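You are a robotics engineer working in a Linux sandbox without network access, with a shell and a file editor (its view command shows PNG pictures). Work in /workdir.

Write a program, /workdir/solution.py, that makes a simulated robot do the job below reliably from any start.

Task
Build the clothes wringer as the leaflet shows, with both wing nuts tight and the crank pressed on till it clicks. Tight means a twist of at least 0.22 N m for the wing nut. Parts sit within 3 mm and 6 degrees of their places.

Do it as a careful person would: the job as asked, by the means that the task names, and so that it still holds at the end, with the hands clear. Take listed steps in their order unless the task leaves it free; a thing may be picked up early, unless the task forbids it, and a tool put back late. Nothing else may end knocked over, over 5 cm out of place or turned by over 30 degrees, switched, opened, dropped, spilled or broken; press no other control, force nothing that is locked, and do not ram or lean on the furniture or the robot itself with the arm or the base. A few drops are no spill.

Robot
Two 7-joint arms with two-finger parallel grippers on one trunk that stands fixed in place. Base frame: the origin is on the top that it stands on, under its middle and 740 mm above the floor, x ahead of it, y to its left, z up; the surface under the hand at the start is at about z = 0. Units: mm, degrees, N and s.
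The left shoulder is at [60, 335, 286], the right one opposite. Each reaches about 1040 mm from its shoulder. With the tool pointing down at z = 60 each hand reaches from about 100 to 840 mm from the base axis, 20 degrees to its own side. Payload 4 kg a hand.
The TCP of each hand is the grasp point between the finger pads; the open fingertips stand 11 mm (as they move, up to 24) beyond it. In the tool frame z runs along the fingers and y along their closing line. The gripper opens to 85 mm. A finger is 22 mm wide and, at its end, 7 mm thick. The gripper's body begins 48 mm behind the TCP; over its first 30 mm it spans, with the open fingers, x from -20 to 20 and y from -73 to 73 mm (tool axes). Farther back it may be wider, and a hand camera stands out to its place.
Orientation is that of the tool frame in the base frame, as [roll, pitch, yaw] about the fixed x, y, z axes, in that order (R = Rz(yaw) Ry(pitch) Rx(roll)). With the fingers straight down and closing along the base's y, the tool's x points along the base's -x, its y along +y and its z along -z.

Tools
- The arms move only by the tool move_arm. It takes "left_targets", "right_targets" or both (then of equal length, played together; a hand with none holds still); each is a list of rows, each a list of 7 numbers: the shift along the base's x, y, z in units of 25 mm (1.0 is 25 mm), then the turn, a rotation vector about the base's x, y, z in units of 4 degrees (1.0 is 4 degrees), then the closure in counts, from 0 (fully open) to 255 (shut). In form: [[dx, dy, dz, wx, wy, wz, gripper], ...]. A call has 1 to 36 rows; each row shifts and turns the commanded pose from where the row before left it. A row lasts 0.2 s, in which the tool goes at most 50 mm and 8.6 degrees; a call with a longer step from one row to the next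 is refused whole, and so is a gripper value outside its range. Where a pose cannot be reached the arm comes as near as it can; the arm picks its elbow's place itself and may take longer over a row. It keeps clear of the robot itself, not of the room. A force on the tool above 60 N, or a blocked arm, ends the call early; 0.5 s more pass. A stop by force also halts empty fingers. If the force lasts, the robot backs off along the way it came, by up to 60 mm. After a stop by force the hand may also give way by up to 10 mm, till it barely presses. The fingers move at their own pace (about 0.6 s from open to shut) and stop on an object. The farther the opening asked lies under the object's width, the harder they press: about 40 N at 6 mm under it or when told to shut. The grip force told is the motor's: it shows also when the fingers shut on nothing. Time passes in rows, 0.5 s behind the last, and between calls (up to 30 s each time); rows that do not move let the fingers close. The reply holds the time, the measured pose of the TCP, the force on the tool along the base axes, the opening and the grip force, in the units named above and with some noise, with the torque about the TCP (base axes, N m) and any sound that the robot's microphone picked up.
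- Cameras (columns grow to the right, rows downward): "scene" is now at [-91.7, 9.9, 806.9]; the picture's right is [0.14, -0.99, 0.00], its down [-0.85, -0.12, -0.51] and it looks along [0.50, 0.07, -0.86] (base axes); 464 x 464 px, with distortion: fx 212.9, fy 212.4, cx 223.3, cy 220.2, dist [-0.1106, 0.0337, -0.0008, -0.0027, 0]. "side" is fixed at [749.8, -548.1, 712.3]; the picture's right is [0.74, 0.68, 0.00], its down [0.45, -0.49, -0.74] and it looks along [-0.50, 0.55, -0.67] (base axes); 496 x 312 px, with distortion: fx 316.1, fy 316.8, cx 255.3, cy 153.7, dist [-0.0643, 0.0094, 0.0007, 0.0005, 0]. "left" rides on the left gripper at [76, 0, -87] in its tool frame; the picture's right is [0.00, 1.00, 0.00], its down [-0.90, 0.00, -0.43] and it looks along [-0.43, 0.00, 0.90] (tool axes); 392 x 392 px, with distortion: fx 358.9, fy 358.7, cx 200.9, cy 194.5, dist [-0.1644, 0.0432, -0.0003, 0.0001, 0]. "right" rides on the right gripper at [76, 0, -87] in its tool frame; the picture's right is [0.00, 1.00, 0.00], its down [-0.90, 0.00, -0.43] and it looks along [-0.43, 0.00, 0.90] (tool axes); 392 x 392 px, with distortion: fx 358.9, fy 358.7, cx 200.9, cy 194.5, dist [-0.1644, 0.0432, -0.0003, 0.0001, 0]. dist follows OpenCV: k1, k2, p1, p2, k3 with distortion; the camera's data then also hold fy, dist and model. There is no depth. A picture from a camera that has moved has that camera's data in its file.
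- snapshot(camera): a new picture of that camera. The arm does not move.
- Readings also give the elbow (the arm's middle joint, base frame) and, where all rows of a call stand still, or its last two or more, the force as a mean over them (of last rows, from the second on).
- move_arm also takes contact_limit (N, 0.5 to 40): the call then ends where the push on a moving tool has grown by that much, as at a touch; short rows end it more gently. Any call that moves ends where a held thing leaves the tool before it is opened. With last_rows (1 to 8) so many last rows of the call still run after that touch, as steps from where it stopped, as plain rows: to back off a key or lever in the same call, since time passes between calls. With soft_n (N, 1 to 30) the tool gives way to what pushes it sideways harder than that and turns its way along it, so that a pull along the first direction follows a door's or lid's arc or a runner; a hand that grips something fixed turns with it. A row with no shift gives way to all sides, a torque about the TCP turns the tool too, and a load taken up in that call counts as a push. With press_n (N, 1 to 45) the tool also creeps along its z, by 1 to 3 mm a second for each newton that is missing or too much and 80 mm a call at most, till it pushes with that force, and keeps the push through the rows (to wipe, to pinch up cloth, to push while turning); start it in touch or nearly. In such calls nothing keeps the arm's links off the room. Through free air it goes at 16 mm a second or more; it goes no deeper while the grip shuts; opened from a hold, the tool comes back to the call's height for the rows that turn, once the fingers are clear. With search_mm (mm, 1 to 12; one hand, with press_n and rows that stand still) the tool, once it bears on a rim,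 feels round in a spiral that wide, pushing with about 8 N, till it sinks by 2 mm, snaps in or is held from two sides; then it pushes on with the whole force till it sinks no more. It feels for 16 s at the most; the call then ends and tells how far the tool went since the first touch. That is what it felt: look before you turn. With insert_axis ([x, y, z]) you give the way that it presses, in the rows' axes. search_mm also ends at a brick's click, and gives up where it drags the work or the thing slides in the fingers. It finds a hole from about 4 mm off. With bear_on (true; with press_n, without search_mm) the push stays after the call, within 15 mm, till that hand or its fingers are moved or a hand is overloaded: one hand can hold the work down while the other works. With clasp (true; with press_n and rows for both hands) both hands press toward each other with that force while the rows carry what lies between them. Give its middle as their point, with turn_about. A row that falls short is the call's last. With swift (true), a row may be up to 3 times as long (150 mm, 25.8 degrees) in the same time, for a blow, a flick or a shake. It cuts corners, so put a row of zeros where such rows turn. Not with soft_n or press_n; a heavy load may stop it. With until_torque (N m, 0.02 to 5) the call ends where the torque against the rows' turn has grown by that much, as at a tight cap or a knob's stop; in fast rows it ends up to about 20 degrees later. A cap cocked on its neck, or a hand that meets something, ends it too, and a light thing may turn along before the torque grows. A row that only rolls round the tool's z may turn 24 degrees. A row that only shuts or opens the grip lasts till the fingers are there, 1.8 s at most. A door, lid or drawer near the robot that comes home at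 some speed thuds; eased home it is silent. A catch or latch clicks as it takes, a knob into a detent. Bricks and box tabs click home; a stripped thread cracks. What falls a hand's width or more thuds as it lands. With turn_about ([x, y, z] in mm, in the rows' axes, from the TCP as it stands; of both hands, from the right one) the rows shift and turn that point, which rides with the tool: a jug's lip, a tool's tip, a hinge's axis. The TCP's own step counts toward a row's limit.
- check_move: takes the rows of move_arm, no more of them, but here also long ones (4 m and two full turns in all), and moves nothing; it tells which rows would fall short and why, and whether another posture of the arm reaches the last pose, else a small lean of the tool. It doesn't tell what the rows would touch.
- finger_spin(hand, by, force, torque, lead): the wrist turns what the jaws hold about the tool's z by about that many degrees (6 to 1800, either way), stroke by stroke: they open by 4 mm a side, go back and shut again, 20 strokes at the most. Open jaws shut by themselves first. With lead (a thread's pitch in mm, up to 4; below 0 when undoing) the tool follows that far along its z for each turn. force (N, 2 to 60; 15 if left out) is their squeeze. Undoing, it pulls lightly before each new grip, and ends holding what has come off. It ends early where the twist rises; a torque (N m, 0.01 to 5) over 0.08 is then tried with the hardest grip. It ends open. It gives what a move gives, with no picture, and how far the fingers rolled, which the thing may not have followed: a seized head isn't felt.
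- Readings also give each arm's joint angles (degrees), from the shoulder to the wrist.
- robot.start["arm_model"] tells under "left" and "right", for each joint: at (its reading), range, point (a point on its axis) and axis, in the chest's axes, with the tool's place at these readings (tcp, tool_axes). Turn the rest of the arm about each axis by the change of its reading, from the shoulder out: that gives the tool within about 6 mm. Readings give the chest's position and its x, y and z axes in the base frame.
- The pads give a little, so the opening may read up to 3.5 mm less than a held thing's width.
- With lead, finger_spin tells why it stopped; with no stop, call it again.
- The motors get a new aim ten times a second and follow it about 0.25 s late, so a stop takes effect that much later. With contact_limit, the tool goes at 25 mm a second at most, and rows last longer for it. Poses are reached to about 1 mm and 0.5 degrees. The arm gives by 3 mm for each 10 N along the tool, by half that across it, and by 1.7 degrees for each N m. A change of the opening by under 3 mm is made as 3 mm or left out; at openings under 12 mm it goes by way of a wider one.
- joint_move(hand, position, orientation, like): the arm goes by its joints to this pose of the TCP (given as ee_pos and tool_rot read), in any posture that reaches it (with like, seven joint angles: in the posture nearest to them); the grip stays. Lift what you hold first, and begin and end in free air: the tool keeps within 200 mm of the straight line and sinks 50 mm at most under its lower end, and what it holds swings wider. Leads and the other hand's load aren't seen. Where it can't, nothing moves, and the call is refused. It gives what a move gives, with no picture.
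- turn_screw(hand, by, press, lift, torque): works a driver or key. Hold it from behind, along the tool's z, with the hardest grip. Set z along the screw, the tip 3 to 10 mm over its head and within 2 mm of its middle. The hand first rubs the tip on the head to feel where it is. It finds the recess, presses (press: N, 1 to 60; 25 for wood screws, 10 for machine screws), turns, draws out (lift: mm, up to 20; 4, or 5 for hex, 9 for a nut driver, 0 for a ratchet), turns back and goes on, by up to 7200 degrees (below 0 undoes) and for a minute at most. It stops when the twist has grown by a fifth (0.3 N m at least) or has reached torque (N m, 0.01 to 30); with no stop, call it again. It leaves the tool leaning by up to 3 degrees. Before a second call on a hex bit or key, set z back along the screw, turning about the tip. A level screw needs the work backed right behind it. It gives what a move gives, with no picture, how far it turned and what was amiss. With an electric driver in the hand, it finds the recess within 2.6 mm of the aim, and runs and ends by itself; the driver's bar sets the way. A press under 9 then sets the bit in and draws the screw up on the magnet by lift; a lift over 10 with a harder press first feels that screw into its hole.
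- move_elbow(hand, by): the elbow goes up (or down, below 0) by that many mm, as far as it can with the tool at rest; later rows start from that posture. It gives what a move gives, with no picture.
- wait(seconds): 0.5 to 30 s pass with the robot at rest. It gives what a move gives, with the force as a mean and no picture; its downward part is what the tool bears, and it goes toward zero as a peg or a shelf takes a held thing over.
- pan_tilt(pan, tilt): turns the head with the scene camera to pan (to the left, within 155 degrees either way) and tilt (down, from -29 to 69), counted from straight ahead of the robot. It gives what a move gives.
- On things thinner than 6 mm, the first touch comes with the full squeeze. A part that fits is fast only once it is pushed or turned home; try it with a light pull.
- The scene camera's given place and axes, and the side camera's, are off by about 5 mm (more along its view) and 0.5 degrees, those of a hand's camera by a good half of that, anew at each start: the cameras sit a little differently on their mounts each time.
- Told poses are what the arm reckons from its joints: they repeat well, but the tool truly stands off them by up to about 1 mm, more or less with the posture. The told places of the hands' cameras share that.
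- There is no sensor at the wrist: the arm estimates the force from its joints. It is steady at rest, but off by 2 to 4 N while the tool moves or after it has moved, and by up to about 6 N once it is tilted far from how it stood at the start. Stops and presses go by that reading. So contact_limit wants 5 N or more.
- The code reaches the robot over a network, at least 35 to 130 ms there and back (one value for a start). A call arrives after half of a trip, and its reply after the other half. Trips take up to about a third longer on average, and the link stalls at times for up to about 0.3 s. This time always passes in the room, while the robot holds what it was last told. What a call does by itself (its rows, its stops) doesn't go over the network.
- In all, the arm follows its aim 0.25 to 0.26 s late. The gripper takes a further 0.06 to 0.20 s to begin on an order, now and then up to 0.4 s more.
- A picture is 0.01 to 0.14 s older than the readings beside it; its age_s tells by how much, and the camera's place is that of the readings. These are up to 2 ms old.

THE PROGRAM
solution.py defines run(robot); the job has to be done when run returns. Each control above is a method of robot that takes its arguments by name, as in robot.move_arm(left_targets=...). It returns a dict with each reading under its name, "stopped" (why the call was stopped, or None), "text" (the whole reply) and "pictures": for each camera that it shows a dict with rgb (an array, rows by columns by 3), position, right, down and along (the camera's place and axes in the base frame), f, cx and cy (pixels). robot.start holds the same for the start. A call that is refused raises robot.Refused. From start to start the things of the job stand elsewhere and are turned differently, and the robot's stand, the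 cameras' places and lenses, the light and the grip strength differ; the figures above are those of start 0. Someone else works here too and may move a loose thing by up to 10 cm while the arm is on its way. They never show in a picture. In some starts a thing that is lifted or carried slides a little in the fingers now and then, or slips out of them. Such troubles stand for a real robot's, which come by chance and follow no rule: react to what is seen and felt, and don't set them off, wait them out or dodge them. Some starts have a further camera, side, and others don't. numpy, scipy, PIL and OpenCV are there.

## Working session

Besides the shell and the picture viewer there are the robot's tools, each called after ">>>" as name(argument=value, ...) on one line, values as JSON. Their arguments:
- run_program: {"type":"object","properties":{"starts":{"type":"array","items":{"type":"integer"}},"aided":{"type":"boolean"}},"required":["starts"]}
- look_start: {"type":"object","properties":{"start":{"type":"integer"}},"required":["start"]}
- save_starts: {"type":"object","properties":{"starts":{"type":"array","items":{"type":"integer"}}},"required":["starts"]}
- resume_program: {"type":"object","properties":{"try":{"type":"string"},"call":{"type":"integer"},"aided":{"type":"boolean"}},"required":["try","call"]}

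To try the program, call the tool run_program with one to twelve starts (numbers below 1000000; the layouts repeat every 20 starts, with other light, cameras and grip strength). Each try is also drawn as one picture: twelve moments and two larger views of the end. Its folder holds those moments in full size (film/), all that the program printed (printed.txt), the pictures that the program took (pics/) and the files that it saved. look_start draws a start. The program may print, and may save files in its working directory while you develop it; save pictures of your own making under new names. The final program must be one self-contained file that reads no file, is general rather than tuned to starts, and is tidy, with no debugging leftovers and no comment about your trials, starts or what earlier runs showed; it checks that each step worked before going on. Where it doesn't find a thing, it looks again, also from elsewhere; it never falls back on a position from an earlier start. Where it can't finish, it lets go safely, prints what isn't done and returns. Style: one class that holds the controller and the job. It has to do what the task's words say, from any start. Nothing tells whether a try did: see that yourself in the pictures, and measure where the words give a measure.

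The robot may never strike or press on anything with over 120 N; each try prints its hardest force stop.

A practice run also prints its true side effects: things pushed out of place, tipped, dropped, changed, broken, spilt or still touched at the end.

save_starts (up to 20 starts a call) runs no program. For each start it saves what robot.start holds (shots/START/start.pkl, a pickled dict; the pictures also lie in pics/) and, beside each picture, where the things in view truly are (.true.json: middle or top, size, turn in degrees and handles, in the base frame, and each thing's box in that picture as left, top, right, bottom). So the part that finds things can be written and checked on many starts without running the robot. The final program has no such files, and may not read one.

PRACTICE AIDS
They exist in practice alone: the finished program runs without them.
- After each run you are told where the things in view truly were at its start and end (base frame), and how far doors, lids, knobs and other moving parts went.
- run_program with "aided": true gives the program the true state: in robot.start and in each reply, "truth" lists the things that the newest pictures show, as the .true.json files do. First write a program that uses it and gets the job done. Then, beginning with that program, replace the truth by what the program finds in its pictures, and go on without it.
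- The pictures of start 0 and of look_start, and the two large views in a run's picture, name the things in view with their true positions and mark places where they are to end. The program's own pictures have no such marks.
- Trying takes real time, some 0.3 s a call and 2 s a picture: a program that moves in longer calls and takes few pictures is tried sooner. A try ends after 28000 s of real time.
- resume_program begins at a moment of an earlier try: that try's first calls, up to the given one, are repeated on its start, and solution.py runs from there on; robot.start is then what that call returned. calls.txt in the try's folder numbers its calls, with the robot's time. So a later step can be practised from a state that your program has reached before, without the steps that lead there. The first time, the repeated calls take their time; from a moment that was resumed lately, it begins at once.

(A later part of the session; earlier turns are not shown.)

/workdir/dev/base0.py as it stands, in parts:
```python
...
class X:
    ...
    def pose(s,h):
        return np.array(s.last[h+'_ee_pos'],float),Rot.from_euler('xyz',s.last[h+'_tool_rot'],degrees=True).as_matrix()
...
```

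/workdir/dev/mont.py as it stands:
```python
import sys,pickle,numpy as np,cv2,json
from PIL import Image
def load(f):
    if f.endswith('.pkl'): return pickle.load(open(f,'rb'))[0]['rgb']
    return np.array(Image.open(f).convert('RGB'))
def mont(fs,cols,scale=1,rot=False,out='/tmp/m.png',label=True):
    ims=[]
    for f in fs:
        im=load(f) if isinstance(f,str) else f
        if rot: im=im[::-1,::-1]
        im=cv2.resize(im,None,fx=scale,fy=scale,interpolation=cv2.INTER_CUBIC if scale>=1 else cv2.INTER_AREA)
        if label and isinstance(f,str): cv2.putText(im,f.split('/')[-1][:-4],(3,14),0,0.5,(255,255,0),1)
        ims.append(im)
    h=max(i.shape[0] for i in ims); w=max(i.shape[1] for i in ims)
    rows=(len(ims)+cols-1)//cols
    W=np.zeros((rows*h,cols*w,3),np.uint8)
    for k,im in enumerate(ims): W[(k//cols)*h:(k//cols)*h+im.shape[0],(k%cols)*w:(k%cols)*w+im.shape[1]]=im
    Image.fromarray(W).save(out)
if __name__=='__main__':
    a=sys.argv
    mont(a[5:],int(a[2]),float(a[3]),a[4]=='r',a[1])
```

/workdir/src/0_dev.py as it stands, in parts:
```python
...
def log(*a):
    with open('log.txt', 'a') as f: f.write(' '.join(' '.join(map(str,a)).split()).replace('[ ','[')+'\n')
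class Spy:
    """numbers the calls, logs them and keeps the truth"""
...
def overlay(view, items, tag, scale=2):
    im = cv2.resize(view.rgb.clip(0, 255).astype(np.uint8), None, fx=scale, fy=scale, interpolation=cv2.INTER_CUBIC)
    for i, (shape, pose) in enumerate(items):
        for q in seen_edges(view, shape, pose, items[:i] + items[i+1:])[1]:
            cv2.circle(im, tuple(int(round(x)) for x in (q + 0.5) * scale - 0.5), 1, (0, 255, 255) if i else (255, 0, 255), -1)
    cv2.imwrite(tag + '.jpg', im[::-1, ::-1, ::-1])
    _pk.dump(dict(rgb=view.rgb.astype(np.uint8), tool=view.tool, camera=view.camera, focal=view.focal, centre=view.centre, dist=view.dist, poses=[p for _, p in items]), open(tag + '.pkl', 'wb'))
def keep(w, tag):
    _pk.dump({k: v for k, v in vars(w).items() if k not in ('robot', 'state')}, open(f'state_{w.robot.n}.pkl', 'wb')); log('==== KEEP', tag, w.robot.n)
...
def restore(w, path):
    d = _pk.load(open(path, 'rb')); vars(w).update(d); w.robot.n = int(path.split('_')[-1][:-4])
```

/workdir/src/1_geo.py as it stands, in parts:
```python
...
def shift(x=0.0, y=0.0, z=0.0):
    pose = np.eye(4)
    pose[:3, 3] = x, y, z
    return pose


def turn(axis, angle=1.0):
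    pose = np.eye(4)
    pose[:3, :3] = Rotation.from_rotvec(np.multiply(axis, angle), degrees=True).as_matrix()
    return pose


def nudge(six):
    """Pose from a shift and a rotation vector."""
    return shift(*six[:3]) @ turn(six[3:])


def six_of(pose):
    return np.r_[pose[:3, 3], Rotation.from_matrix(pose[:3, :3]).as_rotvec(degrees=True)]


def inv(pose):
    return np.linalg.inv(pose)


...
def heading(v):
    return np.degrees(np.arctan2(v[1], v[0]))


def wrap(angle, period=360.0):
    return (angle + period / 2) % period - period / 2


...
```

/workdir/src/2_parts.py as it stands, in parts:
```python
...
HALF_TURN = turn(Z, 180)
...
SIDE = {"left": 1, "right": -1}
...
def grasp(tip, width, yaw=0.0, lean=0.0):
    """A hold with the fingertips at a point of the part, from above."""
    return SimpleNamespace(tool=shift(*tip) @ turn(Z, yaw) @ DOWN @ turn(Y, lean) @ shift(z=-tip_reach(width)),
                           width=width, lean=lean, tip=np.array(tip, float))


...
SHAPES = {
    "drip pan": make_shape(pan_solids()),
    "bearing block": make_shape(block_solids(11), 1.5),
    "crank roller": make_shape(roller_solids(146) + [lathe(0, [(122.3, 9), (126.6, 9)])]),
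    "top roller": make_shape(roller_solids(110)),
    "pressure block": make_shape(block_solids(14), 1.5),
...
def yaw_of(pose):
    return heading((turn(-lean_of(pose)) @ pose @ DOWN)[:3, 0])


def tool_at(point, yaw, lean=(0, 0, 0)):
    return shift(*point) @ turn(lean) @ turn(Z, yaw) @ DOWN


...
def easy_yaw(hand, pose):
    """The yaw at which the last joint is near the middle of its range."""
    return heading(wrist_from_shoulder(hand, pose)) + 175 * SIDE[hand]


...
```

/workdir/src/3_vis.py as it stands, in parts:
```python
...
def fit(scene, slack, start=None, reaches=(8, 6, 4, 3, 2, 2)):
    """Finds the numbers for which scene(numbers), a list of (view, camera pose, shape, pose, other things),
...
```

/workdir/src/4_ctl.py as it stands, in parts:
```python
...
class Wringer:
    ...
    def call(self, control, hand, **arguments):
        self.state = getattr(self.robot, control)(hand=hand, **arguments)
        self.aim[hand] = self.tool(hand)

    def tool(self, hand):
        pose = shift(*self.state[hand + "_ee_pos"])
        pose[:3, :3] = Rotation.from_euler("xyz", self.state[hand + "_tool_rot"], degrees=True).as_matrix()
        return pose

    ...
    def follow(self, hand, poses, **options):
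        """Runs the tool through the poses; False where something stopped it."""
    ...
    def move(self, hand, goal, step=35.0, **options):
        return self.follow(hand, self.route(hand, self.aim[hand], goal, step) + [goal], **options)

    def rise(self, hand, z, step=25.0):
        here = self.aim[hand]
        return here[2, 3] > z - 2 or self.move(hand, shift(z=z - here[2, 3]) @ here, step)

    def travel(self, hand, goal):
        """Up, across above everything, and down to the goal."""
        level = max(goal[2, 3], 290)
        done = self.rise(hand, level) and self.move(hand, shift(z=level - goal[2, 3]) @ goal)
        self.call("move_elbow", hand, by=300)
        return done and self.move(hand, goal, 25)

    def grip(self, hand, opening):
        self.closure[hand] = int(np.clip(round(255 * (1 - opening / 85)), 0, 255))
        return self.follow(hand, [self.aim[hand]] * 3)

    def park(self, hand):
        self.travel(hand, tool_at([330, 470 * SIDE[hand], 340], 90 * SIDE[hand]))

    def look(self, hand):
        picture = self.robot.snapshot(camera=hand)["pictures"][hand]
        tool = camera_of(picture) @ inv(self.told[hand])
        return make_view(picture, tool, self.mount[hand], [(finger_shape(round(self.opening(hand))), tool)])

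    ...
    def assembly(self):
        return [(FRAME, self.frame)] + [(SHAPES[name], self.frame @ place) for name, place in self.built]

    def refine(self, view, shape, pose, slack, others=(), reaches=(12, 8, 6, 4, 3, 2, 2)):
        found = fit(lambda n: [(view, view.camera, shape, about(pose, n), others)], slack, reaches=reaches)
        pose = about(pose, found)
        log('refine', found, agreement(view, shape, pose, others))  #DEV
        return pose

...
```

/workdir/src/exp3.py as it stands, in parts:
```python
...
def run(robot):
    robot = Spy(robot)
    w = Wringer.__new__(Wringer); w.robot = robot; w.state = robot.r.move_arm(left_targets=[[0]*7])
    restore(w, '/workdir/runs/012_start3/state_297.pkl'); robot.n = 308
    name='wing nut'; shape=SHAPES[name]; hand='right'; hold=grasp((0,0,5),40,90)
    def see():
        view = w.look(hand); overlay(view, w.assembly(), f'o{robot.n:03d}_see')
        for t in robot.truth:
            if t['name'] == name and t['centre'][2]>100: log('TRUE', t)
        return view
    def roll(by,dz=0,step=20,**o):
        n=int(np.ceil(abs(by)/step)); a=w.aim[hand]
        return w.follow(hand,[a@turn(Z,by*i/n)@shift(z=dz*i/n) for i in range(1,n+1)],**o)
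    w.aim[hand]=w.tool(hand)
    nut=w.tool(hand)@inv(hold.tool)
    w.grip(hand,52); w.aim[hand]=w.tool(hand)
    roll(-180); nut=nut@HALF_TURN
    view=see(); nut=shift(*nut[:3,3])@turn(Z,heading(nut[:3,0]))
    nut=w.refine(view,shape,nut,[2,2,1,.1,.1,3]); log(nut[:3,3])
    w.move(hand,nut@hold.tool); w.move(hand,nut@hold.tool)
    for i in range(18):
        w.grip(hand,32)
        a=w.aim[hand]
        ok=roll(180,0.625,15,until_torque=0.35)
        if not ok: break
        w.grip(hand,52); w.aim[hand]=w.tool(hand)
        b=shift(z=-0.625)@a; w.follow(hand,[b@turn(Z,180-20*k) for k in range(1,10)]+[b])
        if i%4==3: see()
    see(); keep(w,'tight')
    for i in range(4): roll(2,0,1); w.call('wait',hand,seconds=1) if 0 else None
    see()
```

>>> resume_program(try="013_start3", call=307, aided=true)

```text
start 3: the program crashed; ended at 551 s after 14 calls; force stops 0; side effects: none; picture: runs/014_start3/film.png
truly, at the start (base frame, mm): wringer frame middle [343.0, 42.0, 101.0], turned -97.0 degrees; drip pan middle [280.0, 293.0, 15.0], turned 0.0 degrees; bearing block middle [187.0, -205.0, 15.0], turned -90.0 degrees; pressure block middle [317.0, -191.0, 18.0], turned -95.0 degrees; bearing block middle [249.0, -205.0, 15.0], turned -90.0 degrees; pressure block middle [373.0, -205.0, 18.0], turned -90.0 degrees; crank roller middle [280.0, 441.0, 24.0], turned -90.0 degrees; top roller middle [265.0, 371.0, 24.0], turned -90.0 degrees; leaf spring middle [280.0, -269.0, 13.0], turned 0.0 degrees; top bar middle [280.0, -351.0, 12.0], turned 0.0 degrees; wing nut middle [197.0, 155.0, 16.0], turned -3.0 degrees; wing nut middle [156.0, 70.0, 13.0], turned 175.0 degrees; wringer crank middle [188.0, -14.0, 17.0], turned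 -4.0 degrees; wringer leaflet middle [535.0, -220.0, 133.0], turned -90.0 degrees; roller tray middle [280.0, 365.0, 7.0], turned -90.0 degrees; wringer tray middle [280.0, -285.0, 7.0], turned -90.0 degrees
truly, at the end (base frame, mm): wringer frame middle [343.0, 42.0, 101.0], turned -97.0 degrees; drip pan middle [344.0, 41.0, 26.0], turned 82.0 degrees; bearing block middle [331.0, -53.0, 56.0], turned -97.0 degrees; pressure block middle [331.0, -52.0, 132.0], turned -97.0 degrees; pressure block middle [355.0, 137.0, 132.0], turned -97.0 degrees; crank roller middle [342.0, 25.0, 73.0], turned 173.0 degrees; top roller middle [344.0, 42.0, 112.0], turned 173.0 degrees; leaf spring middle [343.0, 42.0, 155.0], turned 82.0 degrees; top bar middle [344.0, 43.0, 174.0], turned -97.0 degrees; wing nut middle [349.0, -55.0, 199.0], turned 142.0 degrees; wing nut middle [155.0, 70.0, 13.0], turned 175.0 degrees; wringer crank middle [188.0, -14.0, 17.0], turned -4.0 degrees; wringer leaflet middle [535.0, -220.0, 133.0], turned -90.0 degrees; crank tray middle [191.0, 55.0, 8.0], turned -93.0 degrees; wringer tray middle [280.0, -285.0, 7.0], turned -90.0 degrees; roller tray middle [280.0, 366.0, 7.0], turned -90.0 degrees
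Traceback (most recent call last):
  File "solution.py", line 673, in run
    b=shift(z=-0.625)@a; w.follow(hand,[b@turn(Z,180-20*k) for k in range(1,10)]+[b])
                         ~~~~~~~~^^^^^^^^^^^^^^^^^^^^^^^^^^^^^^^^^^^^^^^^^^^^^^^^^^^^
  File "solution.py", line 482, in follow
    self.state = self.robot.move_arm(**{hand + "_targets": np.array(rows).tolist()}, **options)
                 ~~~~~~~~~~~~~~~~~~~^^^^^^^^^^^^^^^^^^^^^^^^^^^^^^^^^^^^^^^^^^^^^^^^^^^^^^^^^^^
  File "solution.py", line 117, in f
    o = getattr(s.r, name)(**k)
Refused: row 1 steps farther than a row can; nothing moved
```

```bash
cd /workdir; D=$(ls -d runs/*/ | tail -1); echo $D; grep -E 'until|TRUE|refine|^\[' $D/log.txt | cut -c1-260; tail -7 $D/log.txt | cut -c1-200
```

```text
runs/014_start3/
TRUE {'name': 'wing nut', 'centre': [349.0, -55.0, 201.0], 'size': [40.0, 18.0, 23.0], 'yaw': 143.0, 'tilt': 0, 'foot_top_z': [189.0, 212.0]}
refine [0.26 1.88 -0.42 -0.01 0. -0.46] (0.9011627906976745, 172)
[349.22 -52.86 189.58]
#315 t538/22 12 r {'until_torque': 0.35} [349.4 -54.4 217.3] [179.9 0. -127.8] F [0.7 -3.9 1.7] T [-0.25 0.04 0.08] o 40.0 39.1 j [35 104 -13 61 -158]
#319 t548/41 12 r {'until_torque': 0.35} [348.9 -55.2 215.9] [-179.7 -0.2 -128. ] F [2.6 -8. 1.1] T [0.25 0.51 0.19] o 40.0 39.1 j [50 104 -19 62 -152]
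#314 t535/13 3 r [348.9 -53.4 217.9] [179.7 0.3 52.1] F [2.64 -1.69 -0.42] T [-0.2 0.16 0.21] o 40.0 38.4 j [-98 101 56 91 -48]
#315 t538/22 12 r {'until_torque': 0.35} [349.4 -54.4 217.3] [179.9 0. -127.8] F [0.7 -3.9 1.7] T [-0.25 0.04 0.08] o 40.0 39.1 j [35 104 -13 61 -158]
#316 t540/26 3 r [349.4 -54.4 217.3] [179.9 0. -127.9] F [-0.19 -1.05 -0.41] T [-0.2 -0.04 0.01] o 52.5 0.1 j [35 104 -13 61 -158]
#317 t543/29 10 r [348.5 -51.3 216.3] [-179.8 0.1 52.4] F [1. 0.6 -0.6] T [-0.24 0.12 0.18] o 52.5 0.0 j [-87 101 48 80 -40]
#318 t545/33 3 r [349.7 -52.4 216.8] [179.9 -0.3 52.1] F [3.43 -0.04 1.28] T [-0.48 -0.06 0.32] o 40.0 38.7 j [-87 101 49 80 -40]
#319 t548/41 12 r {'until_torque': 0.35} [348.9 -55.2 215.9] [-179.7 -0.2 -128. ] F [2.6 -8. 1.1] T [0.25 0.51 0.19] o 40.0 39.1 j [50 104 -19 62 -152]
#320 t550/45 3 r [349. -55.3 215.9] [-179.7 -0.2 -128. ] F [1.09 -0.42 -1.38] T [0.11 0.23 0.19] o 52.5 0.2 j [50 104 -19 62 -152]
```

```bash
cd /workdir/src; cat > exp2.py <<'E'

def run(robot):
    robot = Spy(robot)
    w = Wringer(robot)
    hand='right'
    def roll(by,dz=0,step=20,**o):
        n=int(np.ceil(abs(by)/step)); a=w.aim[hand]
        return w.follow(hand,[a@turn(Z,by*i/n)@shift(z=dz*i/n) for i in range(1,n+1)],**o)
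    p=tool_at([349,-55,260],0)
    for step in (8,12,15,22.5):
        log('step',step)
        w.travel(hand,tool_at([349,-55,260],easy_yaw(hand,p)+90))
        for k in range(2):
            roll(180,0.6,step,until_torque=0.35); roll(-180,0,step)
    log('short calls')
    w.travel(hand,tool_at([349,-55,260],easy_yaw(hand,p)+90))
    for k in (1,1,1,-1,-1,-1): roll(60*k,0,20)
    w.grip(hand,20)
    w.call('finger_spin',hand,by=500,force=30,lead=1.25,torque=0.3)
E
cat 1_geo.py 0_dev.py 2_parts.py 3_vis.py 4_ctl.py exp2.py > ../solution.py
```

```text
(no output)
```

>>> run_program(starts=[3], aided=true)

```text
start 3: the program ran to its end; ended at 101 s after 43 calls; force stops 0; side effects: none; picture: runs/015_start3/film.png
truly, at the start (base frame, mm): wringer frame middle [343.0, 42.0, 101.0], turned -97.0 degrees; drip pan middle [280.0, 293.0, 15.0], turned 0.0 degrees; bearing block middle [187.0, -205.0, 15.0], turned -90.0 degrees; pressure block middle [317.0, -191.0, 18.0], turned -95.0 degrees; bearing block middle [249.0, -205.0, 15.0], turned -90.0 degrees; pressure block middle [373.0, -205.0, 18.0], turned -90.0 degrees; crank roller middle [280.0, 441.0, 24.0], turned -90.0 degrees; top roller middle [265.0, 371.0, 24.0], turned -90.0 degrees; leaf spring middle [280.0, -269.0, 13.0], turned 0.0 degrees; top bar middle [280.0, -351.0, 12.0], turned 0.0 degrees; wing nut middle [197.0, 155.0, 16.0], turned -3.0 degrees; wing nut middle [156.0, 70.0, 13.0], turned 175.0 degrees; wringer crank middle [188.0, -14.0, 17.0], turned -4.0 degrees; wringer leaflet middle [535.0, -220.0, 133.0], turned -90.0 degrees; roller tray middle [280.0, 365.0, 7.0], turned -90.0 degrees; wringer tray middle [280.0, -285.0, 7.0], turned -90.0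 degrees
truly, at the end (base frame, mm): wringer frame middle [343.0, 42.0, 101.0], turned -97.0 degrees; drip pan middle [280.0, 293.0, 15.0], turned 0.0 degrees; bearing block middle [187.0, -205.0, 15.0], turned -90.0 degrees; pressure block middle [317.0, -191.0, 18.0], turned -95.0 degrees; bearing block middle [249.0, -205.0, 15.0], turned -90.0 degrees; pressure block middle [373.0, -205.0, 18.0], turned -90.0 degrees; crank roller middle [280.0, 441.0, 24.0], turned -90.0 degrees; top roller middle [265.0, 371.0, 24.0], turned -90.0 degrees; leaf spring middle [280.0, -269.0, 13.0], turned 0.0 degrees; top bar middle [280.0, -351.0, 12.0], turned 0.0 degrees; wing nut middle [197.0, 155.0, 16.0], turned -3.0 degrees; wing nut middle [156.0, 70.0, 13.0], turned 175.0 degrees; wringer crank middle [188.0, -14.0, 17.0], turned -4.0 degrees; wringer leaflet middle [535.0, -220.0, 133.0], turned -90.0 degrees; crank tray middle [191.0, 55.0, 8.0], turned -93.0 degrees; wringer tray middle [280.0, -285.0, 7.0], turned -90.0 degrees
```

```bash
cd /workdir; cut -c1-200 $(ls -d runs/*/ | tail -1)log.txt | sed -E 's/F \[[^]]*\]//; s/o 85[^j]*//'
```

```text
step 8
#1 t2/2 7 r [349.1 -55.2 290.1] [179.9 -0.2 138.6]  T [-0.24 0.02 0.25] j [-34 93 10 73 86]
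#2 t4/3 move_elbow r {'by': 300} [349.3 -55.3 290.4] [179.9 -0.2 138.8]  T [-0.16 -0.14 0.26] j [1 94 0 72 96]
#3 t5/4 3 r [349.1 -55.5 259.6] [-179.7 0.1 138.7]  T [-0.1 -0.2 0.18] j [0 98 0 67 95]
#4 t10/9 23 r {'until_torque': 0.35} [348.8 -55.2 259.5] [179.8 0.1 -41.5]  T [0.16 0. 0.14] j [30 99 -8 68 -76]
#5 t16/13 23 r [348.9 -55.6 259.9] [179.9 0.3 139. ]  T [-0.19 0.09 0.04] j [-1 98 1 67 95]
#6 t22/18 23 r {'until_torque': 0.35} [348.8 -54.8 260.4] [-179.9 0.1 -41.2]  T [-0.04 0.01 0.15] j [30 99 -9 68 -75]
#7 t28/21 23 r [349. -55.6 260. ] [179.9 0. 139.2]  T [-0.31 0.22 0.28] j [0 98 0 67 96]
step 12
#8 t29/22 3 r [349.3 -55.3 290.3] [179.9 0. 138.9]  T [0.11 -0.02 0.15] j [0 94 0 72 96]
#9 t30/23 2 r [349.2 -55.2 290. ] [179.9 0. 139. ]  T [0.11 -0.03 0.18] j [0 94 0 72 96]
#10 t31/24 move_elbow r {'by': 300} [349.2 -55.2 290. ] [179.9 0. 139. ]  T [0.11 -0.04 0.16] j [0 94 0 72 96]
#11 t32/25 3 r [348.6 -54.6 259.9] [179.9 0. 138.4]  T [-0.21 0.33 0.23] j [-1 98 0 67 95]
#12 t36/27 15 r {'until_torque': 0.35} [348.6 -54.1 260. ] [-179.8 0. -41.7]  T [0.11 -0.27 0.14] j [30 99 -9 67 -76]
#13 t39/30 15 r [348.3 -54.3 259.7] [180. 0.1 138.4]  T [-0.05 -0.25 0.13] j [0 98 0 67 95]
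#14 t44/33 15 r {'until_torque': 0.35} [348.8 -54.4 260.1] [-179.9 0.1 -41.8]  T [0.06 -0.17 0.19] j [32 99 -9 68 -76]
#15 t48/36 15 r [348.5 -54.4 260.2] [179.8 -0.1 138.7]  T [0.08 0.23 0.2 ] j [-2 98 0 67 95]
step 15
#16 t49/37 3 r [348.7 -54.3 290.7] [179.8 -0.1 138.4]  T [0.18 0.05 0.19] j [-2 94 0 72 95]
#17 t50/37 2 r [348.6 -55.4 290.3] [179.8 -0.1 138.9]  T [0.13 0.02 0.21] j [-2 94 0 72 95]
#18 t51/38 move_elbow r {'by': 300} [348.6 -55.4 290.3] [179.8 -0.1 138.9]  T [0.13 0.02 0.2 ] j [-2 94 0 72 95]
#19 t52/39 3 r [349.5 -54.8 259.8] [-179.8 0.2 138.9]  T [0.11 -0.02 0.25] j [0 98 0 67 96]
#20 t55/41 12 r {'until_torque': 0.35} [349.3 -54.9 260.3] [-179.6 0.1 -41.4]  T [0.09 -0.02 0. ] j [89 100 -37 81 -44]
#21 t58/44 12 r [349.6 -55.3 259.9] [179.9 0.1 139. ]  T [-0.17 0.16 0.16] j [-49 97 17 69 78]
#22 t62/46 12 r {'until_torque': 0.35} [348.9 -54.7 260. ] [-179.5 0. -41.5]  T [-0.04 -0.12 0.22] j [77 100 -29 75 -53]
#23 t65/49 12 r [350.2 -55.3 260.3] [179.5 0.1 138.5]  T [-0.14 0.21 0.16] j [-54 97 20 70 75]
step 22.5
#24 t66/49 3 r [349.3 -54.9 290.6] [179.5 0.1 138.6]  T [-0.06 0.02 0.01] j [-55 93 18 75 77]
#25 t67/50 2 r [348.9 -54.7 290.5] [-179.8 0.1 138.6]  T [-0.15 -0.05 0.07] j [-55 92 18 76 76]
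#26 t69/52 move_elbow r {'by': 300} [349.1 -54.9 290. ] [-179.8 0.2 138.6]  T [-0.21 0. 0.12] j [-17 93 5 73 90]
#27 t70/53 3 r [348.2 -54.9 259.9] [179.8 -0.1 139.1]  T [-0.11 0.05 0.13] j [-17 98 5 67 91]
#28 t74/55 8 r {'until_torque': 0.35} [348.9 -54.7 259.5] [-179.9 -0.4 -41.3]  T [-0.15 0.2 0.16] j [99 100 -45 89 -35]
#29 t76/57 8 r [349.8 -55. 260. ] [179.7 0.1 139.3]  T [0.01 -0.08 0.27] j [-37 97 12 68 84]
#30 t80/59 8 r {'until_torque': 0.35} [348.5 -54.2 259.1] [-179.4 -0.2 -41.1]  T [0.11 -0.02 0.24] j [99 100 -45 89 -35]
#31 t83/61 8 r [349.4 -55.2 258.4] [179.4 0.2 139.3]  T [0.04 0. 0.09] j [-36 98 12 67 84]
short calls
#32 t84/62 3 r [349.1 -54.9 290. ] [179.4 0.2 139.1]  T [0.4 -0.08 0.2 ] j [-37 94 11 72 85]
#33 t85/63 2 r [349.3 -54.8 289.7] [179.8 -0.1 138.6]  T [0.31 -0.03 0.19] j [-36 93 10 73 85]
#34 t87/64 move_elbow r {'by': 300} [349.3 -54.7 289.8] [179.8 -0.1 138.7]  T [0.3 0.04 0.24] j [-11 94 3 72 92]
#35 t88/65 3 r [348.3 -55.3 259.6] [-179.7 0.2 138.6]  T [0.07 -0.06 0.25] j [-12 97 4 67 91]
#36 t89/66 3 r [348.4 -54.8 260. ] [-179.6 0. 78.7]  T [0.07 0.02 -0.01] j [34 99 -10 68 46]
#37 t91/67 3 r [348.4 -54.9 259.8] [180. 0.2 18.8]  T [-0.12 0. 0.11] j [79 99 -30 77 9]
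#38 t92/68 3 r [347.9 -55. 259.8] [179.9 0.1 -41.3]  T [0.02 0.13 0.3 ] j [103 100 -48 94 -32]
#39 t94/69 3 r [348.3 -54.9 260.1] [-179.9 0. 19.2]  T [-0.05 -0.36 0.14] j [62 99 -21 71 -2]
#40 t95/70 3 r [349. -55.6 259.9] [180. 0.1 78.9]  T [0.01 -0.06 0.08] j [18 98 -5 67 41]
#41 t97/71 3 r [348.9 -55.3 260. ] [180. 0.3 138.9]  T [-0.07 0.27 0.02] j [-24 97 8 68 88]
#42 t98/72 3 r [348.5 -54.7 260. ] [-179.8 0. 138.8]  T [-0.01 0.21 0. ] o 19.8 0.0 j [-24 97 8 68 88]
#43 t101/74 finger_spin r {'by': 500, 'force': 30, 'lead': 1.25, 'torque': 0.3} [348.5 -54.7 260. ] [-179.8 0. 138.8]  T [-0.04 0.23 0. ] o 0.0 32.4 j [-24 97 8 68 88] the jaws are
```

```bash
cd /workdir/src; python3 - <<'E'
s=open('exp3.py').read()
a=s.index("    w.aim[hand]=w.tool(hand)\n    nut=")
s=s[:a].replace("step=20","step=12")+'''    w.aim[hand]=w.tool(hand)
    nut=w.tool(hand)@inv(hold.tool)
    w.grip(hand,52); w.aim[hand]=w.tool(hand)
    roll(-180); nut=nut@HALF_TURN; w.call('move_elbow',hand,by=300)
    view=see(); nut=shift(*nut[:3,3])@turn(Z,heading(nut[:3,0]))
    nut=w.refine(view,shape,nut,[2,2,1,.1,.1,3]); log(nut[:3,3])
    w.move(hand,nut@hold.tool); w.move(hand,nut@hold.tool)
    by=90+wrap(yaw_of(w.aim[hand])-easy_yaw(hand,w.aim[hand]))
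    for i in range(18):
        w.grip(hand,32)
        ok=roll(by,by/360*1.25,until_torque=0.35); by=180
        if not ok: break
        w.grip(hand,52)
        roll(-180)
        if i%4==3: see()
    see(); keep(w,'tight')
    for i in range(4): roll(1,0,1)
    see()
'''
open('exp3.py','w').write(s)
E
cat 1_geo.py 0_dev.py 2_parts.py 3_vis.py 4_ctl.py exp3.py > ../solution.py
```

```text
(no output)
```

>>> resume_program(try="013_start3", call=307, aided=true)

```text
start 3: the program ran to its end; ended at 565 s after 23 calls; force stops 0; side effects: wr nut0 is still touched; picture: runs/016_start3/film.png
truly, at the start (base frame, mm): wringer frame middle [343.0, 42.0, 101.0], turned -97.0 degrees; drip pan middle [280.0, 293.0, 15.0], turned 0.0 degrees; bearing block middle [187.0, -205.0, 15.0], turned -90.0 degrees; pressure block middle [317.0, -191.0, 18.0], turned -95.0 degrees; bearing block middle [249.0, -205.0, 15.0], turned -90.0 degrees; pressure block middle [373.0, -205.0, 18.0], turned -90.0 degrees; crank roller middle [280.0, 441.0, 24.0], turned -90.0 degrees; top roller middle [265.0, 371.0, 24.0], turned -90.0 degrees; leaf spring middle [280.0, -269.0, 13.0], turned 0.0 degrees; top bar middle [280.0, -351.0, 12.0], turned 0.0 degrees; wing nut middle [197.0, 155.0, 16.0], turned -3.0 degrees; wing nut middle [156.0, 70.0, 13.0], turned 175.0 degrees; wringer crank middle [188.0, -14.0, 17.0], turned -4.0 degrees; wringer leaflet middle [535.0, -220.0, 133.0], turned -90.0 degrees; roller tray middle [280.0, 365.0, 7.0], turned -90.0 degrees; wringer tray middle [280.0, -285.0, 7.0], turned -90.0 degrees
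truly, at the end (base frame, mm): wringer frame middle [343.0, 42.0, 101.0], turned -97.0 degrees; drip pan middle [344.0, 41.0, 26.0], turned 82.0 degrees; pressure block middle [356.0, 137.0, 132.0], turned -97.0 degrees; crank roller middle [342.0, 25.0, 73.0], turned 173.0 degrees; top roller middle [344.0, 42.0, 112.0], turned 173.0 degrees; top bar middle [344.0, 43.0, 174.0], turned -97.0 degrees; wing nut middle [349.0, -55.0, 199.0], turned 143.0 degrees; wing nut middle [155.0, 70.0, 13.0], turned 175.0 degrees; wringer crank middle [188.0, -14.0, 17.0], turned -4.0 degrees; wringer leaflet middle [535.0, -220.0, 133.0], turned -90.0 degrees; crank tray middle [191.0, 55.0, 8.0], turned -93.0 degrees; wringer tray middle [280.0, -285.0, 7.0], turned -90.0 degrees; roller tray middle [280.0, 366.0, 7.0], turned -90.0 degrees
```

```bash
cd /workdir; D=$(ls -d runs/*/ | tail -1); echo $D; grep -E 'until|TRUE|refine|^\[' $D/log.txt | cut -c1-260; tail -7 $D/log.txt | cut -c1-200
```

```text
runs/016_start3/
TRUE {'name': 'wing nut', 'centre': [349.0, -55.0, 201.0], 'size': [40.0, 18.0, 23.0], 'yaw': 143.0, 'tilt': 0, 'foot_top_z': [189.0, 212.0]}
refine [1.34 2.2 -0.56 -0.01 0. -0.53] (0.8953488372093024, 172)
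[350.09 -52.84 189.24]
#316 t540/21 8 r {'until_torque': 0.35} [350.6 -54.7 216.7] [-179.9 0. -41.2] F [1.3 -5.9 0.1] T [0.09 0.21 0.1 ] o 39.7 39.1 j [9 103 -3 59 -81]
#320 t552/38 15 r {'until_torque': 0.35} [349.9 -54. 216.4] [180. 0.3 -40.9] F [-3.4 -3. 1.2] T [-0.1 -0.2 0.29] o 40.0 39.0 j [7 103 -3 59 -82]
#324 t561/51 15 r {'until_torque': 0.35} [349.5 -53.8 217.1] [-179.8 0. 57.5] F [0.6 -1.8 -1.1] T [0.13 0.14 0.2 ] o 40.0 39.1 j [-14 102 5 60 9] stopped in row 9 (right hand): the torque grew by the amount asked; the commanded pose is now the measured one
TRUE {'name': 'wing nut', 'centre': [349.0, -55.0, 199.0], 'size': [40.0, 18.0, 23.0], 'yaw': 147.0, 'tilt': 0, 'foot_top_z': [188.0, 211.0]}
TRUE {'name': 'wing nut', 'centre': [349.0, -55.0, 199.0], 'size': [40.0, 18.0, 23.0], 'yaw': 143.0, 'tilt': 0, 'foot_top_z': [188.0, 211.0]}
==== KEEP tight 325
#326 t562/53 1 r [349.5 -53.8 217.1] [-179.8 0. 56.2] F [1.2 -1.7 -0.4] T [0.16 0.18 0.18] o 40.0 39.3 j [-14 102 5 60 8]
#327 t563/55 1 r [349.5 -53.8 217.1] [-179.8 0. 55.3] F [1.3 -1.2 0.4] T [0.08 0.22 0.17] o 40.0 38.9 j [-14 102 5 60 7]
#328 t564/57 1 r [349.5 -53.8 217.1] [-179.8 0. 54.3] F [1.2 -1.2 0.5] T [0.12 0.21 0.18] o 40.0 39.1 j [-14 102 5 60 6]
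#329 t565/59 1 r [349.5 -53.8 217.1] [-179.8 0. 53.2] F [1. -1.3 0.1] T [0.17 0.22 0.22] o 40.0 39.3 j [-14 102 5 60 5]
#330 snap right
TRUE {'name': 'wing nut', 'centre': [349.0, -55.0, 199.0], 'size': [40.0, 18.0, 23.0], 'yaw': 143.0, 'tilt': 0, 'foot_top_z': [188.0, 211.0]}
```

```bash
cd /workdir/src; python3 - <<'E'
s=open('exp3.py').read()
a=s.index("    w.aim[hand]=w.tool(hand)\n    nut=")
s=s[:a].replace("/workdir/runs/012_start3/state_297.pkl'); robot.n = 308","/workdir/runs/016_start3/state_325.pkl'); robot.n = 326")+'''    for i in range(30):
        by=90+wrap(yaw_of(w.aim[hand])-easy_yaw(hand,w.aim[hand]))
        ok=roll(by,by/360*1.25,until_torque=0.35)
        if not ok:
            see(); keep(w,'stop'); t0=w.state['right_torque'][2]
            for k in range(6):
                roll(2,0,1); log('slow',w.state['right_torque'][2],yaw_of(w.tool(hand)))
                if w.state['right_torque'][2]>0.8: break
            if w.state['right_torque'][2]>0.5: break
            continue
        w.grip(hand,52)
        roll(-180)
        if i%3==2: see()
        w.grip(hand,32)
    see()
'''
open('exp3.py','w').write(s)
E
cat 1_geo.py 0_dev.py 2_parts.py 3_vis.py 4_ctl.py exp3.py > ../solution.py
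```

```text
(no output)
```

>>> resume_program(try="016_start3", call=325, aided=true)

```text
start 3: the program ran to its end; ended at 688 s after 56 calls; force stops 0; side effects: wr nut0 is still touched; picture: runs/017_start3/film.png
truly, at the start (base frame, mm): wringer frame middle [343.0, 42.0, 101.0], turned -97.0 degrees; drip pan middle [280.0, 293.0, 15.0], turned 0.0 degrees; bearing block middle [187.0, -205.0, 15.0], turned -90.0 degrees; pressure block middle [317.0, -191.0, 18.0], turned -95.0 degrees; bearing block middle [249.0, -205.0, 15.0], turned -90.0 degrees; pressure block middle [373.0, -205.0, 18.0], turned -90.0 degrees; crank roller middle [280.0, 441.0, 24.0], turned -90.0 degrees; top roller middle [265.0, 371.0, 24.0], turned -90.0 degrees; leaf spring middle [280.0, -269.0, 13.0], turned 0.0 degrees; top bar middle [280.0, -351.0, 12.0], turned 0.0 degrees; wing nut middle [197.0, 155.0, 16.0], turned -3.0 degrees; wing nut middle [156.0, 70.0, 13.0], turned 175.0 degrees; wringer crank middle [188.0, -14.0, 17.0], turned -4.0 degrees; wringer leaflet middle [535.0, -220.0, 133.0], turned -90.0 degrees; roller tray middle [280.0, 365.0, 7.0], turned -90.0 degrees; wringer tray middle [280.0, -285.0, 7.0], turned -90.0 degrees
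truly, at the end (base frame, mm): wringer frame middle [343.0, 42.0, 101.0], turned -97.0 degrees; drip pan middle [344.0, 41.0, 26.0], turned 82.0 degrees; bearing block middle [331.0, -53.0, 56.0], turned -98.0 degrees; pressure block middle [331.0, -52.0, 132.0], turned -97.0 degrees; pressure block middle [356.0, 137.0, 132.0], turned -97.0 degrees; crank roller middle [341.0, 25.0, 73.0], turned 173.0 degrees; top roller middle [344.0, 42.0, 112.0], turned 173.0 degrees; top bar middle [344.0, 43.0, 174.0], turned -97.0 degrees; wing nut middle [349.0, -55.0, 193.0], turned -118.0 degrees; wing nut middle [155.0, 70.0, 13.0], turned 175.0 degrees; wringer crank middle [188.0, -14.0, 17.0], turned -4.0 degrees; wringer leaflet middle [535.0, -220.0, 133.0], turned -90.0 degrees; crank tray middle [191.0, 55.0, 8.0], turned -93.0 degrees; wringer tray middle [280.0, -285.0, 7.0], turned -90.0 degrees; roller tray middle [280.0, 366.0, 7.0], turned -90.0 degrees
```

```bash
cd /workdir; D=$(ls -d runs/*/ | tail -1); echo $D; grep -E 'until|TRUE|refine|^\[|slow|KEEP' $D/log.txt | cut -c1-200 | sed -E "s/\{'until_torque': 0.35\}//; s/'name.*'centre'//; s/'size[^]]*\]//; s/j \[[^]]*\]//"
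```

```text
runs/017_start3/
#327 t565/8 9 r  [349.8 -53.8 216.9] [-179.7 0.2 -41.6] F [0.3 -2.2 0. ] T [0.17 0.13 0.15] o 40.0 38.9 
#331 t576/26 15 r  [349.5 -53.7 216.5] [-179.9 0. -41.5] F [0. -0.1 -0.7] T [-0.06 -0.27 0.09] o 40.0 38.9 
#335 t589/49 15 r  [349.4 -53.7 217. ] [-179.9 0. -41.3] F [1.7 -0.8 -0.1] T [-0.15 0.19 0.1 ] o 40.0 38.5 
TRUE {: [349.0, -55.0, 198.0], , 'yaw': 48.0, 'tilt': 0, 'foot_top_z': [186.0, 209.0]}
#340 t599/66 16 r  [350. -54.1 216.8] [-179.9 0.1 -41.5] F [-0.1 -3.1 0.2] T [0.01 -0.06 0.03] o 40.0 39.0 
#344 t613/89 16 r  [349.6 -53.8 216.7] [180. 0.1 -41.4] F [1.4 -1.4 0.5] T [0.05 0.18 0.08] o 40.0 39.0 
#348 t625/108 15 r  [349.4 -53.7 217.1] [-179.7 0.2 -41.4] F [1.1 -1.9 -0.5] T [0.01 0.12 0.22] o 40.0 39.2 
TRUE {: [349.0, -55.0, 196.0], , 'yaw': -133.0, 'tilt': 0, 'foot_top_z': [184.0, 207.0]}
#353 t636/127 15 r  [349.4 -53.5 216.6] [180. 0. -41.3] F [1. -1.9 -1.3] T [0.15 0.18 0.03] o 40.0 39.2 
#357 t650/150 16 r  [349.4 -53.9 216.8] [-179.7 0.2 -41.3] F [1.6 -1.2 -1.2] T [0.01 0.37 0.15] o 40.0 39.1 
#361 t661/167 15 r  [349.5 -53.3 217.2] [179.9 -0.1 39.1] F [0.7 -0.4 -0.1] T [-0.15 0.04 0.25] o 40.0 39.2  stopped in row 10 (right hand): the torque grew by
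TRUE {: [349.0, -55.0, 194.0], , 'yaw': 127.0, 'tilt': 0, 'foot_top_z': [183.0, 206.0]}
==== KEEP stop 362
slow 0.18 -142.70008726650693
slow 0.16 -144.80008726650692
slow 0.18 -146.60008726650693
slow 0.18 -148.5000872665069
slow 0.22 -150.7000872665069
slow 0.2 -152.80008726650692
#369 t669/186 6 r  [349.9 -53.9 216.9] [179.9 0. -41.2] F [0.3 -2. -1.1] T [0. 0.15 0.21] o 40.0 38.9 
#373 t681/206 16 r  [349.3 -53.7 216.9] [179.9 0. -23.9] F [1.5 -1.7 -1. ] T [0.3 0.23 -0.17] o 40.0 39.1  stopped in row 16 (right hand): the torque grew by th
TRUE {: [349.0, -55.0, 194.0], , 'yaw': -112.0, 'tilt': 0, 'foot_top_z': [182.0, 205.0]}
==== KEEP stop 374
slow 0.37 155.70000000000002
slow 0.6 153.70000000000002
slow 0.67 151.8
slow 0.7 149.7
slow 0.68 147.8000872665069
slow 0.55 145.70017453314674
TRUE {: [349.0, -55.0, 193.0], , 'yaw': -118.0, 'tilt': 0, 'foot_top_z': [182.0, 205.0]}
```

```bash
cd /workdir/src; grep -il -E 'sound|crack|click' ../runs/01*/log.txt
python3 - <<'E'
s=open('exp1.py').read()
a=s.index("def run(robot)")
s=s[:a]+'''def run(robot):
    robot = Spy(robot)
    w = Wringer.__new__(Wringer); w.robot = robot; w.state = robot.r.move_arm(left_targets=[[0]*7])
    restore(w, '/workdir/runs/017_start3/state_374.pkl'); robot.n += 1
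    for h in SIDE: w.aim[h]=w.tool(h)
    w.grip('right',60); w.park('right')
    name='wringer crank'; shape=SHAPES[name]; hand='left'
    part=[p for p in w.loose if p.name==name][0]
    L=turn(X,-90*np.sign(part.pose[2,1]))
    hold=grasp((-4,0,-9),24,180,-25); hold.tool=L@hold.tool
    w.travel(hand,shift(z=90)@part.pose@hold.tool)
    view=w.look(hand); pose=w.refine(view,shape,part.pose,[3,3,2,5,3,3]); overlay(view,[(shape,pose)],'a')
    w.move(hand,shift(z=35)@pose@hold.tool)
    view=w.look(hand); pose=w.refine(view,shape,pose,[3,3,1,5,3,3]); overlay(view,[(shape,pose)],'b'); log(pose)
    w.grip(hand,36); w.move(hand,pose@hold.tool,3,contact_limit=8)
    held=inv(w.tool(hand))@pose
    w.grip(hand,16); w.rise(hand,100,10)
    def inh(view,held):
        c=shift(z=12); f=fit(lambda n:[(view,view.camera,shape,view.tool@c@nudge(n)@inv(c)@held,())],[2,.5,2,2,3,2]); log('in hand',f); return c@nudge(f)@inv(c)@held
    view=w.look(hand); held=inh(view,held); overlay(view,[(shape,view.tool@held)],'c')
    place=shift(126.6,0,72)@inv(L)
    goal=lambda x,z=0: w.frame@shift(x,0,z)@place@inv(held)
    w.travel(hand,goal(35,25))
    view=w.look(hand); held=inh(view,held)
    roller=w.frame@shift(0,0,72)
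    r=w.refine(view,SHAPES['crank roller'],roller,[1.5,1.5,1.5,.2,.2,.2],[w.assembly()[0],(shape,view.tool@held)])
    overlay(view,[(shape,view.tool@held),(SHAPES['crank roller'],r),w.assembly()[0]],'d')
    goal=lambda x,z=0: r@shift(126.6+x,0,z)@inv(L)@inv(held)
    w.move(hand,goal(27),10); w.move(hand,goal(25),10); keep(w,'before')
    view=w.look(hand); overlay(view,[(shape,view.tool@held),(SHAPES['crank roller'],r),w.assembly()[0]],'e')
    for x in range(23,-14,-2):
        here=w.aim[hand]; w.move(hand,goal(x),1); w.aim[hand]=goal(x)
        log(x,six_of(inv(r)@w.tool(hand)@held@L)-[126.6,0,0,0,0,0],r[:3,:3].T@w.state['left_contact_force'])
    view=w.look(hand); overlay(view,[(shape,view.tool@held),(SHAPES['crank roller'],r),w.assembly()[0]],'f')
'''
open('exp3.py','w').write(s)
E
cat 1_geo.py 0_dev.py 2_parts.py 3_vis.py 4_ctl.py exp3.py > ../solution.py
```

```text
(no output)
```

>>> resume_program(try="017_start3", call=374, aided=true)

```text
start 3: the program ran to its end; ended at 744 s after 45 calls; force stops 0; side effects: wr lower is still touched; wr nut0 is still touched; wr crank is still touched; picture: runs/018_start3/film.png
truly, at the start (base frame, mm): wringer frame middle [343.0, 42.0, 101.0], turned -97.0 degrees; drip pan middle [280.0, 293.0, 15.0], turned 0.0 degrees; bearing block middle [187.0, -205.0, 15.0], turned -90.0 degrees; pressure block middle [317.0, -191.0, 18.0], turned -95.0 degrees; bearing block middle [249.0, -205.0, 15.0], turned -90.0 degrees; pressure block middle [373.0, -205.0, 18.0], turned -90.0 degrees; crank roller middle [280.0, 441.0, 24.0], turned -90.0 degrees; top roller middle [265.0, 371.0, 24.0], turned -90.0 degrees; leaf spring middle [280.0, -269.0, 13.0], turned 0.0 degrees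; top bar middle [280.0, -351.0, 12.0], turned 0.0 degrees; wing nut middle [197.0, 155.0, 16.0], turned -3.0 degrees; wing nut middle [156.0, 70.0, 13.0], turned 175.0 degrees; wringer crank middle [188.0, -14.0, 17.0], turned -4.0 degrees; wringer leaflet middle [535.0, -220.0, 133.0], turned -90.0 degrees; roller tray middle [280.0, 365.0, 7.0], turned -90.0 degrees; wringer tray middle [280.0, -285.0, 7.0], turned -90.0 degrees
truly, at the end (base frame, mm): wringer frame middle [343.0, 42.0, 101.0], turned -97.0 degrees; drip pan middle [344.0, 41.0, 26.0], turned 82.0 degrees; bearing block middle [332.0, -52.0, 56.0], turned -97.0 degrees; pressure block middle [356.0, 137.0, 132.0], turned -98.0 degrees; crank roller middle [341.0, 27.0, 73.0], turned 173.0 degrees; top roller middle [343.0, 44.0, 112.0], turned 173.0 degrees; top bar middle [344.0, 43.0, 174.0], turned -97.0 degrees; wing nut middle [349.0, -55.0, 194.0], turned -112.0 degrees; wing nut middle [149.0, 69.0, 13.0], turned 177.0 degrees; wringer crank middle [330.0, -84.0, 35.0], turned 15.0 degrees; crank tray middle [184.0, 55.0, 8.0], turned -93.0 degrees; wringer tray middle [280.0, -285.0, 7.0], turned -90.0 degrees; wringer leaflet middle [535.0, -220.0, 133.0], turned -90.0 degrees
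```

```bash
cd /workdir; D=$(ls -d runs/*/ | tail -1); echo $D; grep -v '^#' $D/log.txt | cut -c1-200; grep -E "stopped|\['" $D/log.txt | cut -c1-300;  cd $D;  python3 ../../dev/mont.py /tmp/m.png 3 0.65 n ?.jpg
```

```text
runs/018_start3/
refine [0.22 -0.78 0.6 -2.16 3.31 -0.24] (0.7947598253275109, 229)
refine [0.1 -0.12 -0.73 -3.51 3.21 0.44] (0.7703703703703704, 270)
[[-0.06 0.11 -0.99 166.82] [-0.99 0.1 0.07 21.69] [0.11 0.99 0.11 16.87] [0. 0. 0. 1. ]]
in hand [0.81 -0.8 -0.2 1.72 -2.68 -0.06]
in hand [0.28 0.02 -0.12 0.28 0. -0.05]
refine [-0.6 0.16 0.22 -0.01 0. -0.02] (0.35, 20)
==== KEEP before 398
23 [22.88 -0.27 0.08 -0.19 0.05 -0. ] [-0.75 -1.21 1.3 ]
21 [20.99 0.29 0.38 -0.19 0.05 -0. ] [0.25 -1.18 -0.3 ]
19 [20.78 -0.01 0.05 -0.1 -0.15 -0.04] [3.61 -0.64 -0.4 ]
17 [20.45 0.04 -0.18 -0.1 -0.45 -0.14] [7.33 -0.56 -1.6 ]
15 [19.28 -0.11 0.21 -0.1 -0.55 -0.14] [8.74 0.23 -1.6 ]
13 [19.01 -0.12 0.2 -0.01 -0.65 -0.18] [10.66 0.98 -2.7 ]
11 [18.99 -0.13 0.27 -0.01 -0.95 -0.28] [14.52 0.77 -3.5 ]
9 [18.95 -0.23 0.36 -0.01 -1.15 -0.38] [17.79 2.01 -4.3 ]
7 [15.81 -0.32 -0.04 0.09 -1.05 -0.22] [16.13 1.59 -4.2 ]
5 [11.57 -0.72 0.49 -0.1 -0.85 -0.14] [10.19 -0.8 -0.5 ]
3 [11.44 -0.83 0.57 -0.1 -1.05 -0.24] [13.27 0.31 -2.9 ]
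1 [11.32 -0.86 0.54 -0.1 -1.35 -0.24] [17.09 0.4 -4.2 ]
-1 [10.9 -1.09 0.62 -0.01 -1.55 -0.28] [20.44 1.75 -5. ]
-3 [10.48 -1.13 0.69 0.08 -1.85 -0.32] [22.18 2.37 -3.7 ]
-5 [8.74 -0.95 1.19 0.08 -1.85 -0.32] [22.86 2.56 -3.9 ]
-7 [5.49 -1.01 1.8 -0.01 -1.75 -0.18] [20.98 1.51 -2.5 ]
-9 [2.24 -1.23 1.72 -0.1 -1.55 -0.34] [18.47 -0.13 -1.1 ]
-11 [-1.48 -0.96 1.88 -0.01 -0.95 -0.38] [15.44 -0.11 1.3 ]
-13 [-2.63 -1.19 1.91 -0.01 -0.65 -0.48] [17.13 -0.7 0.8 ]
```

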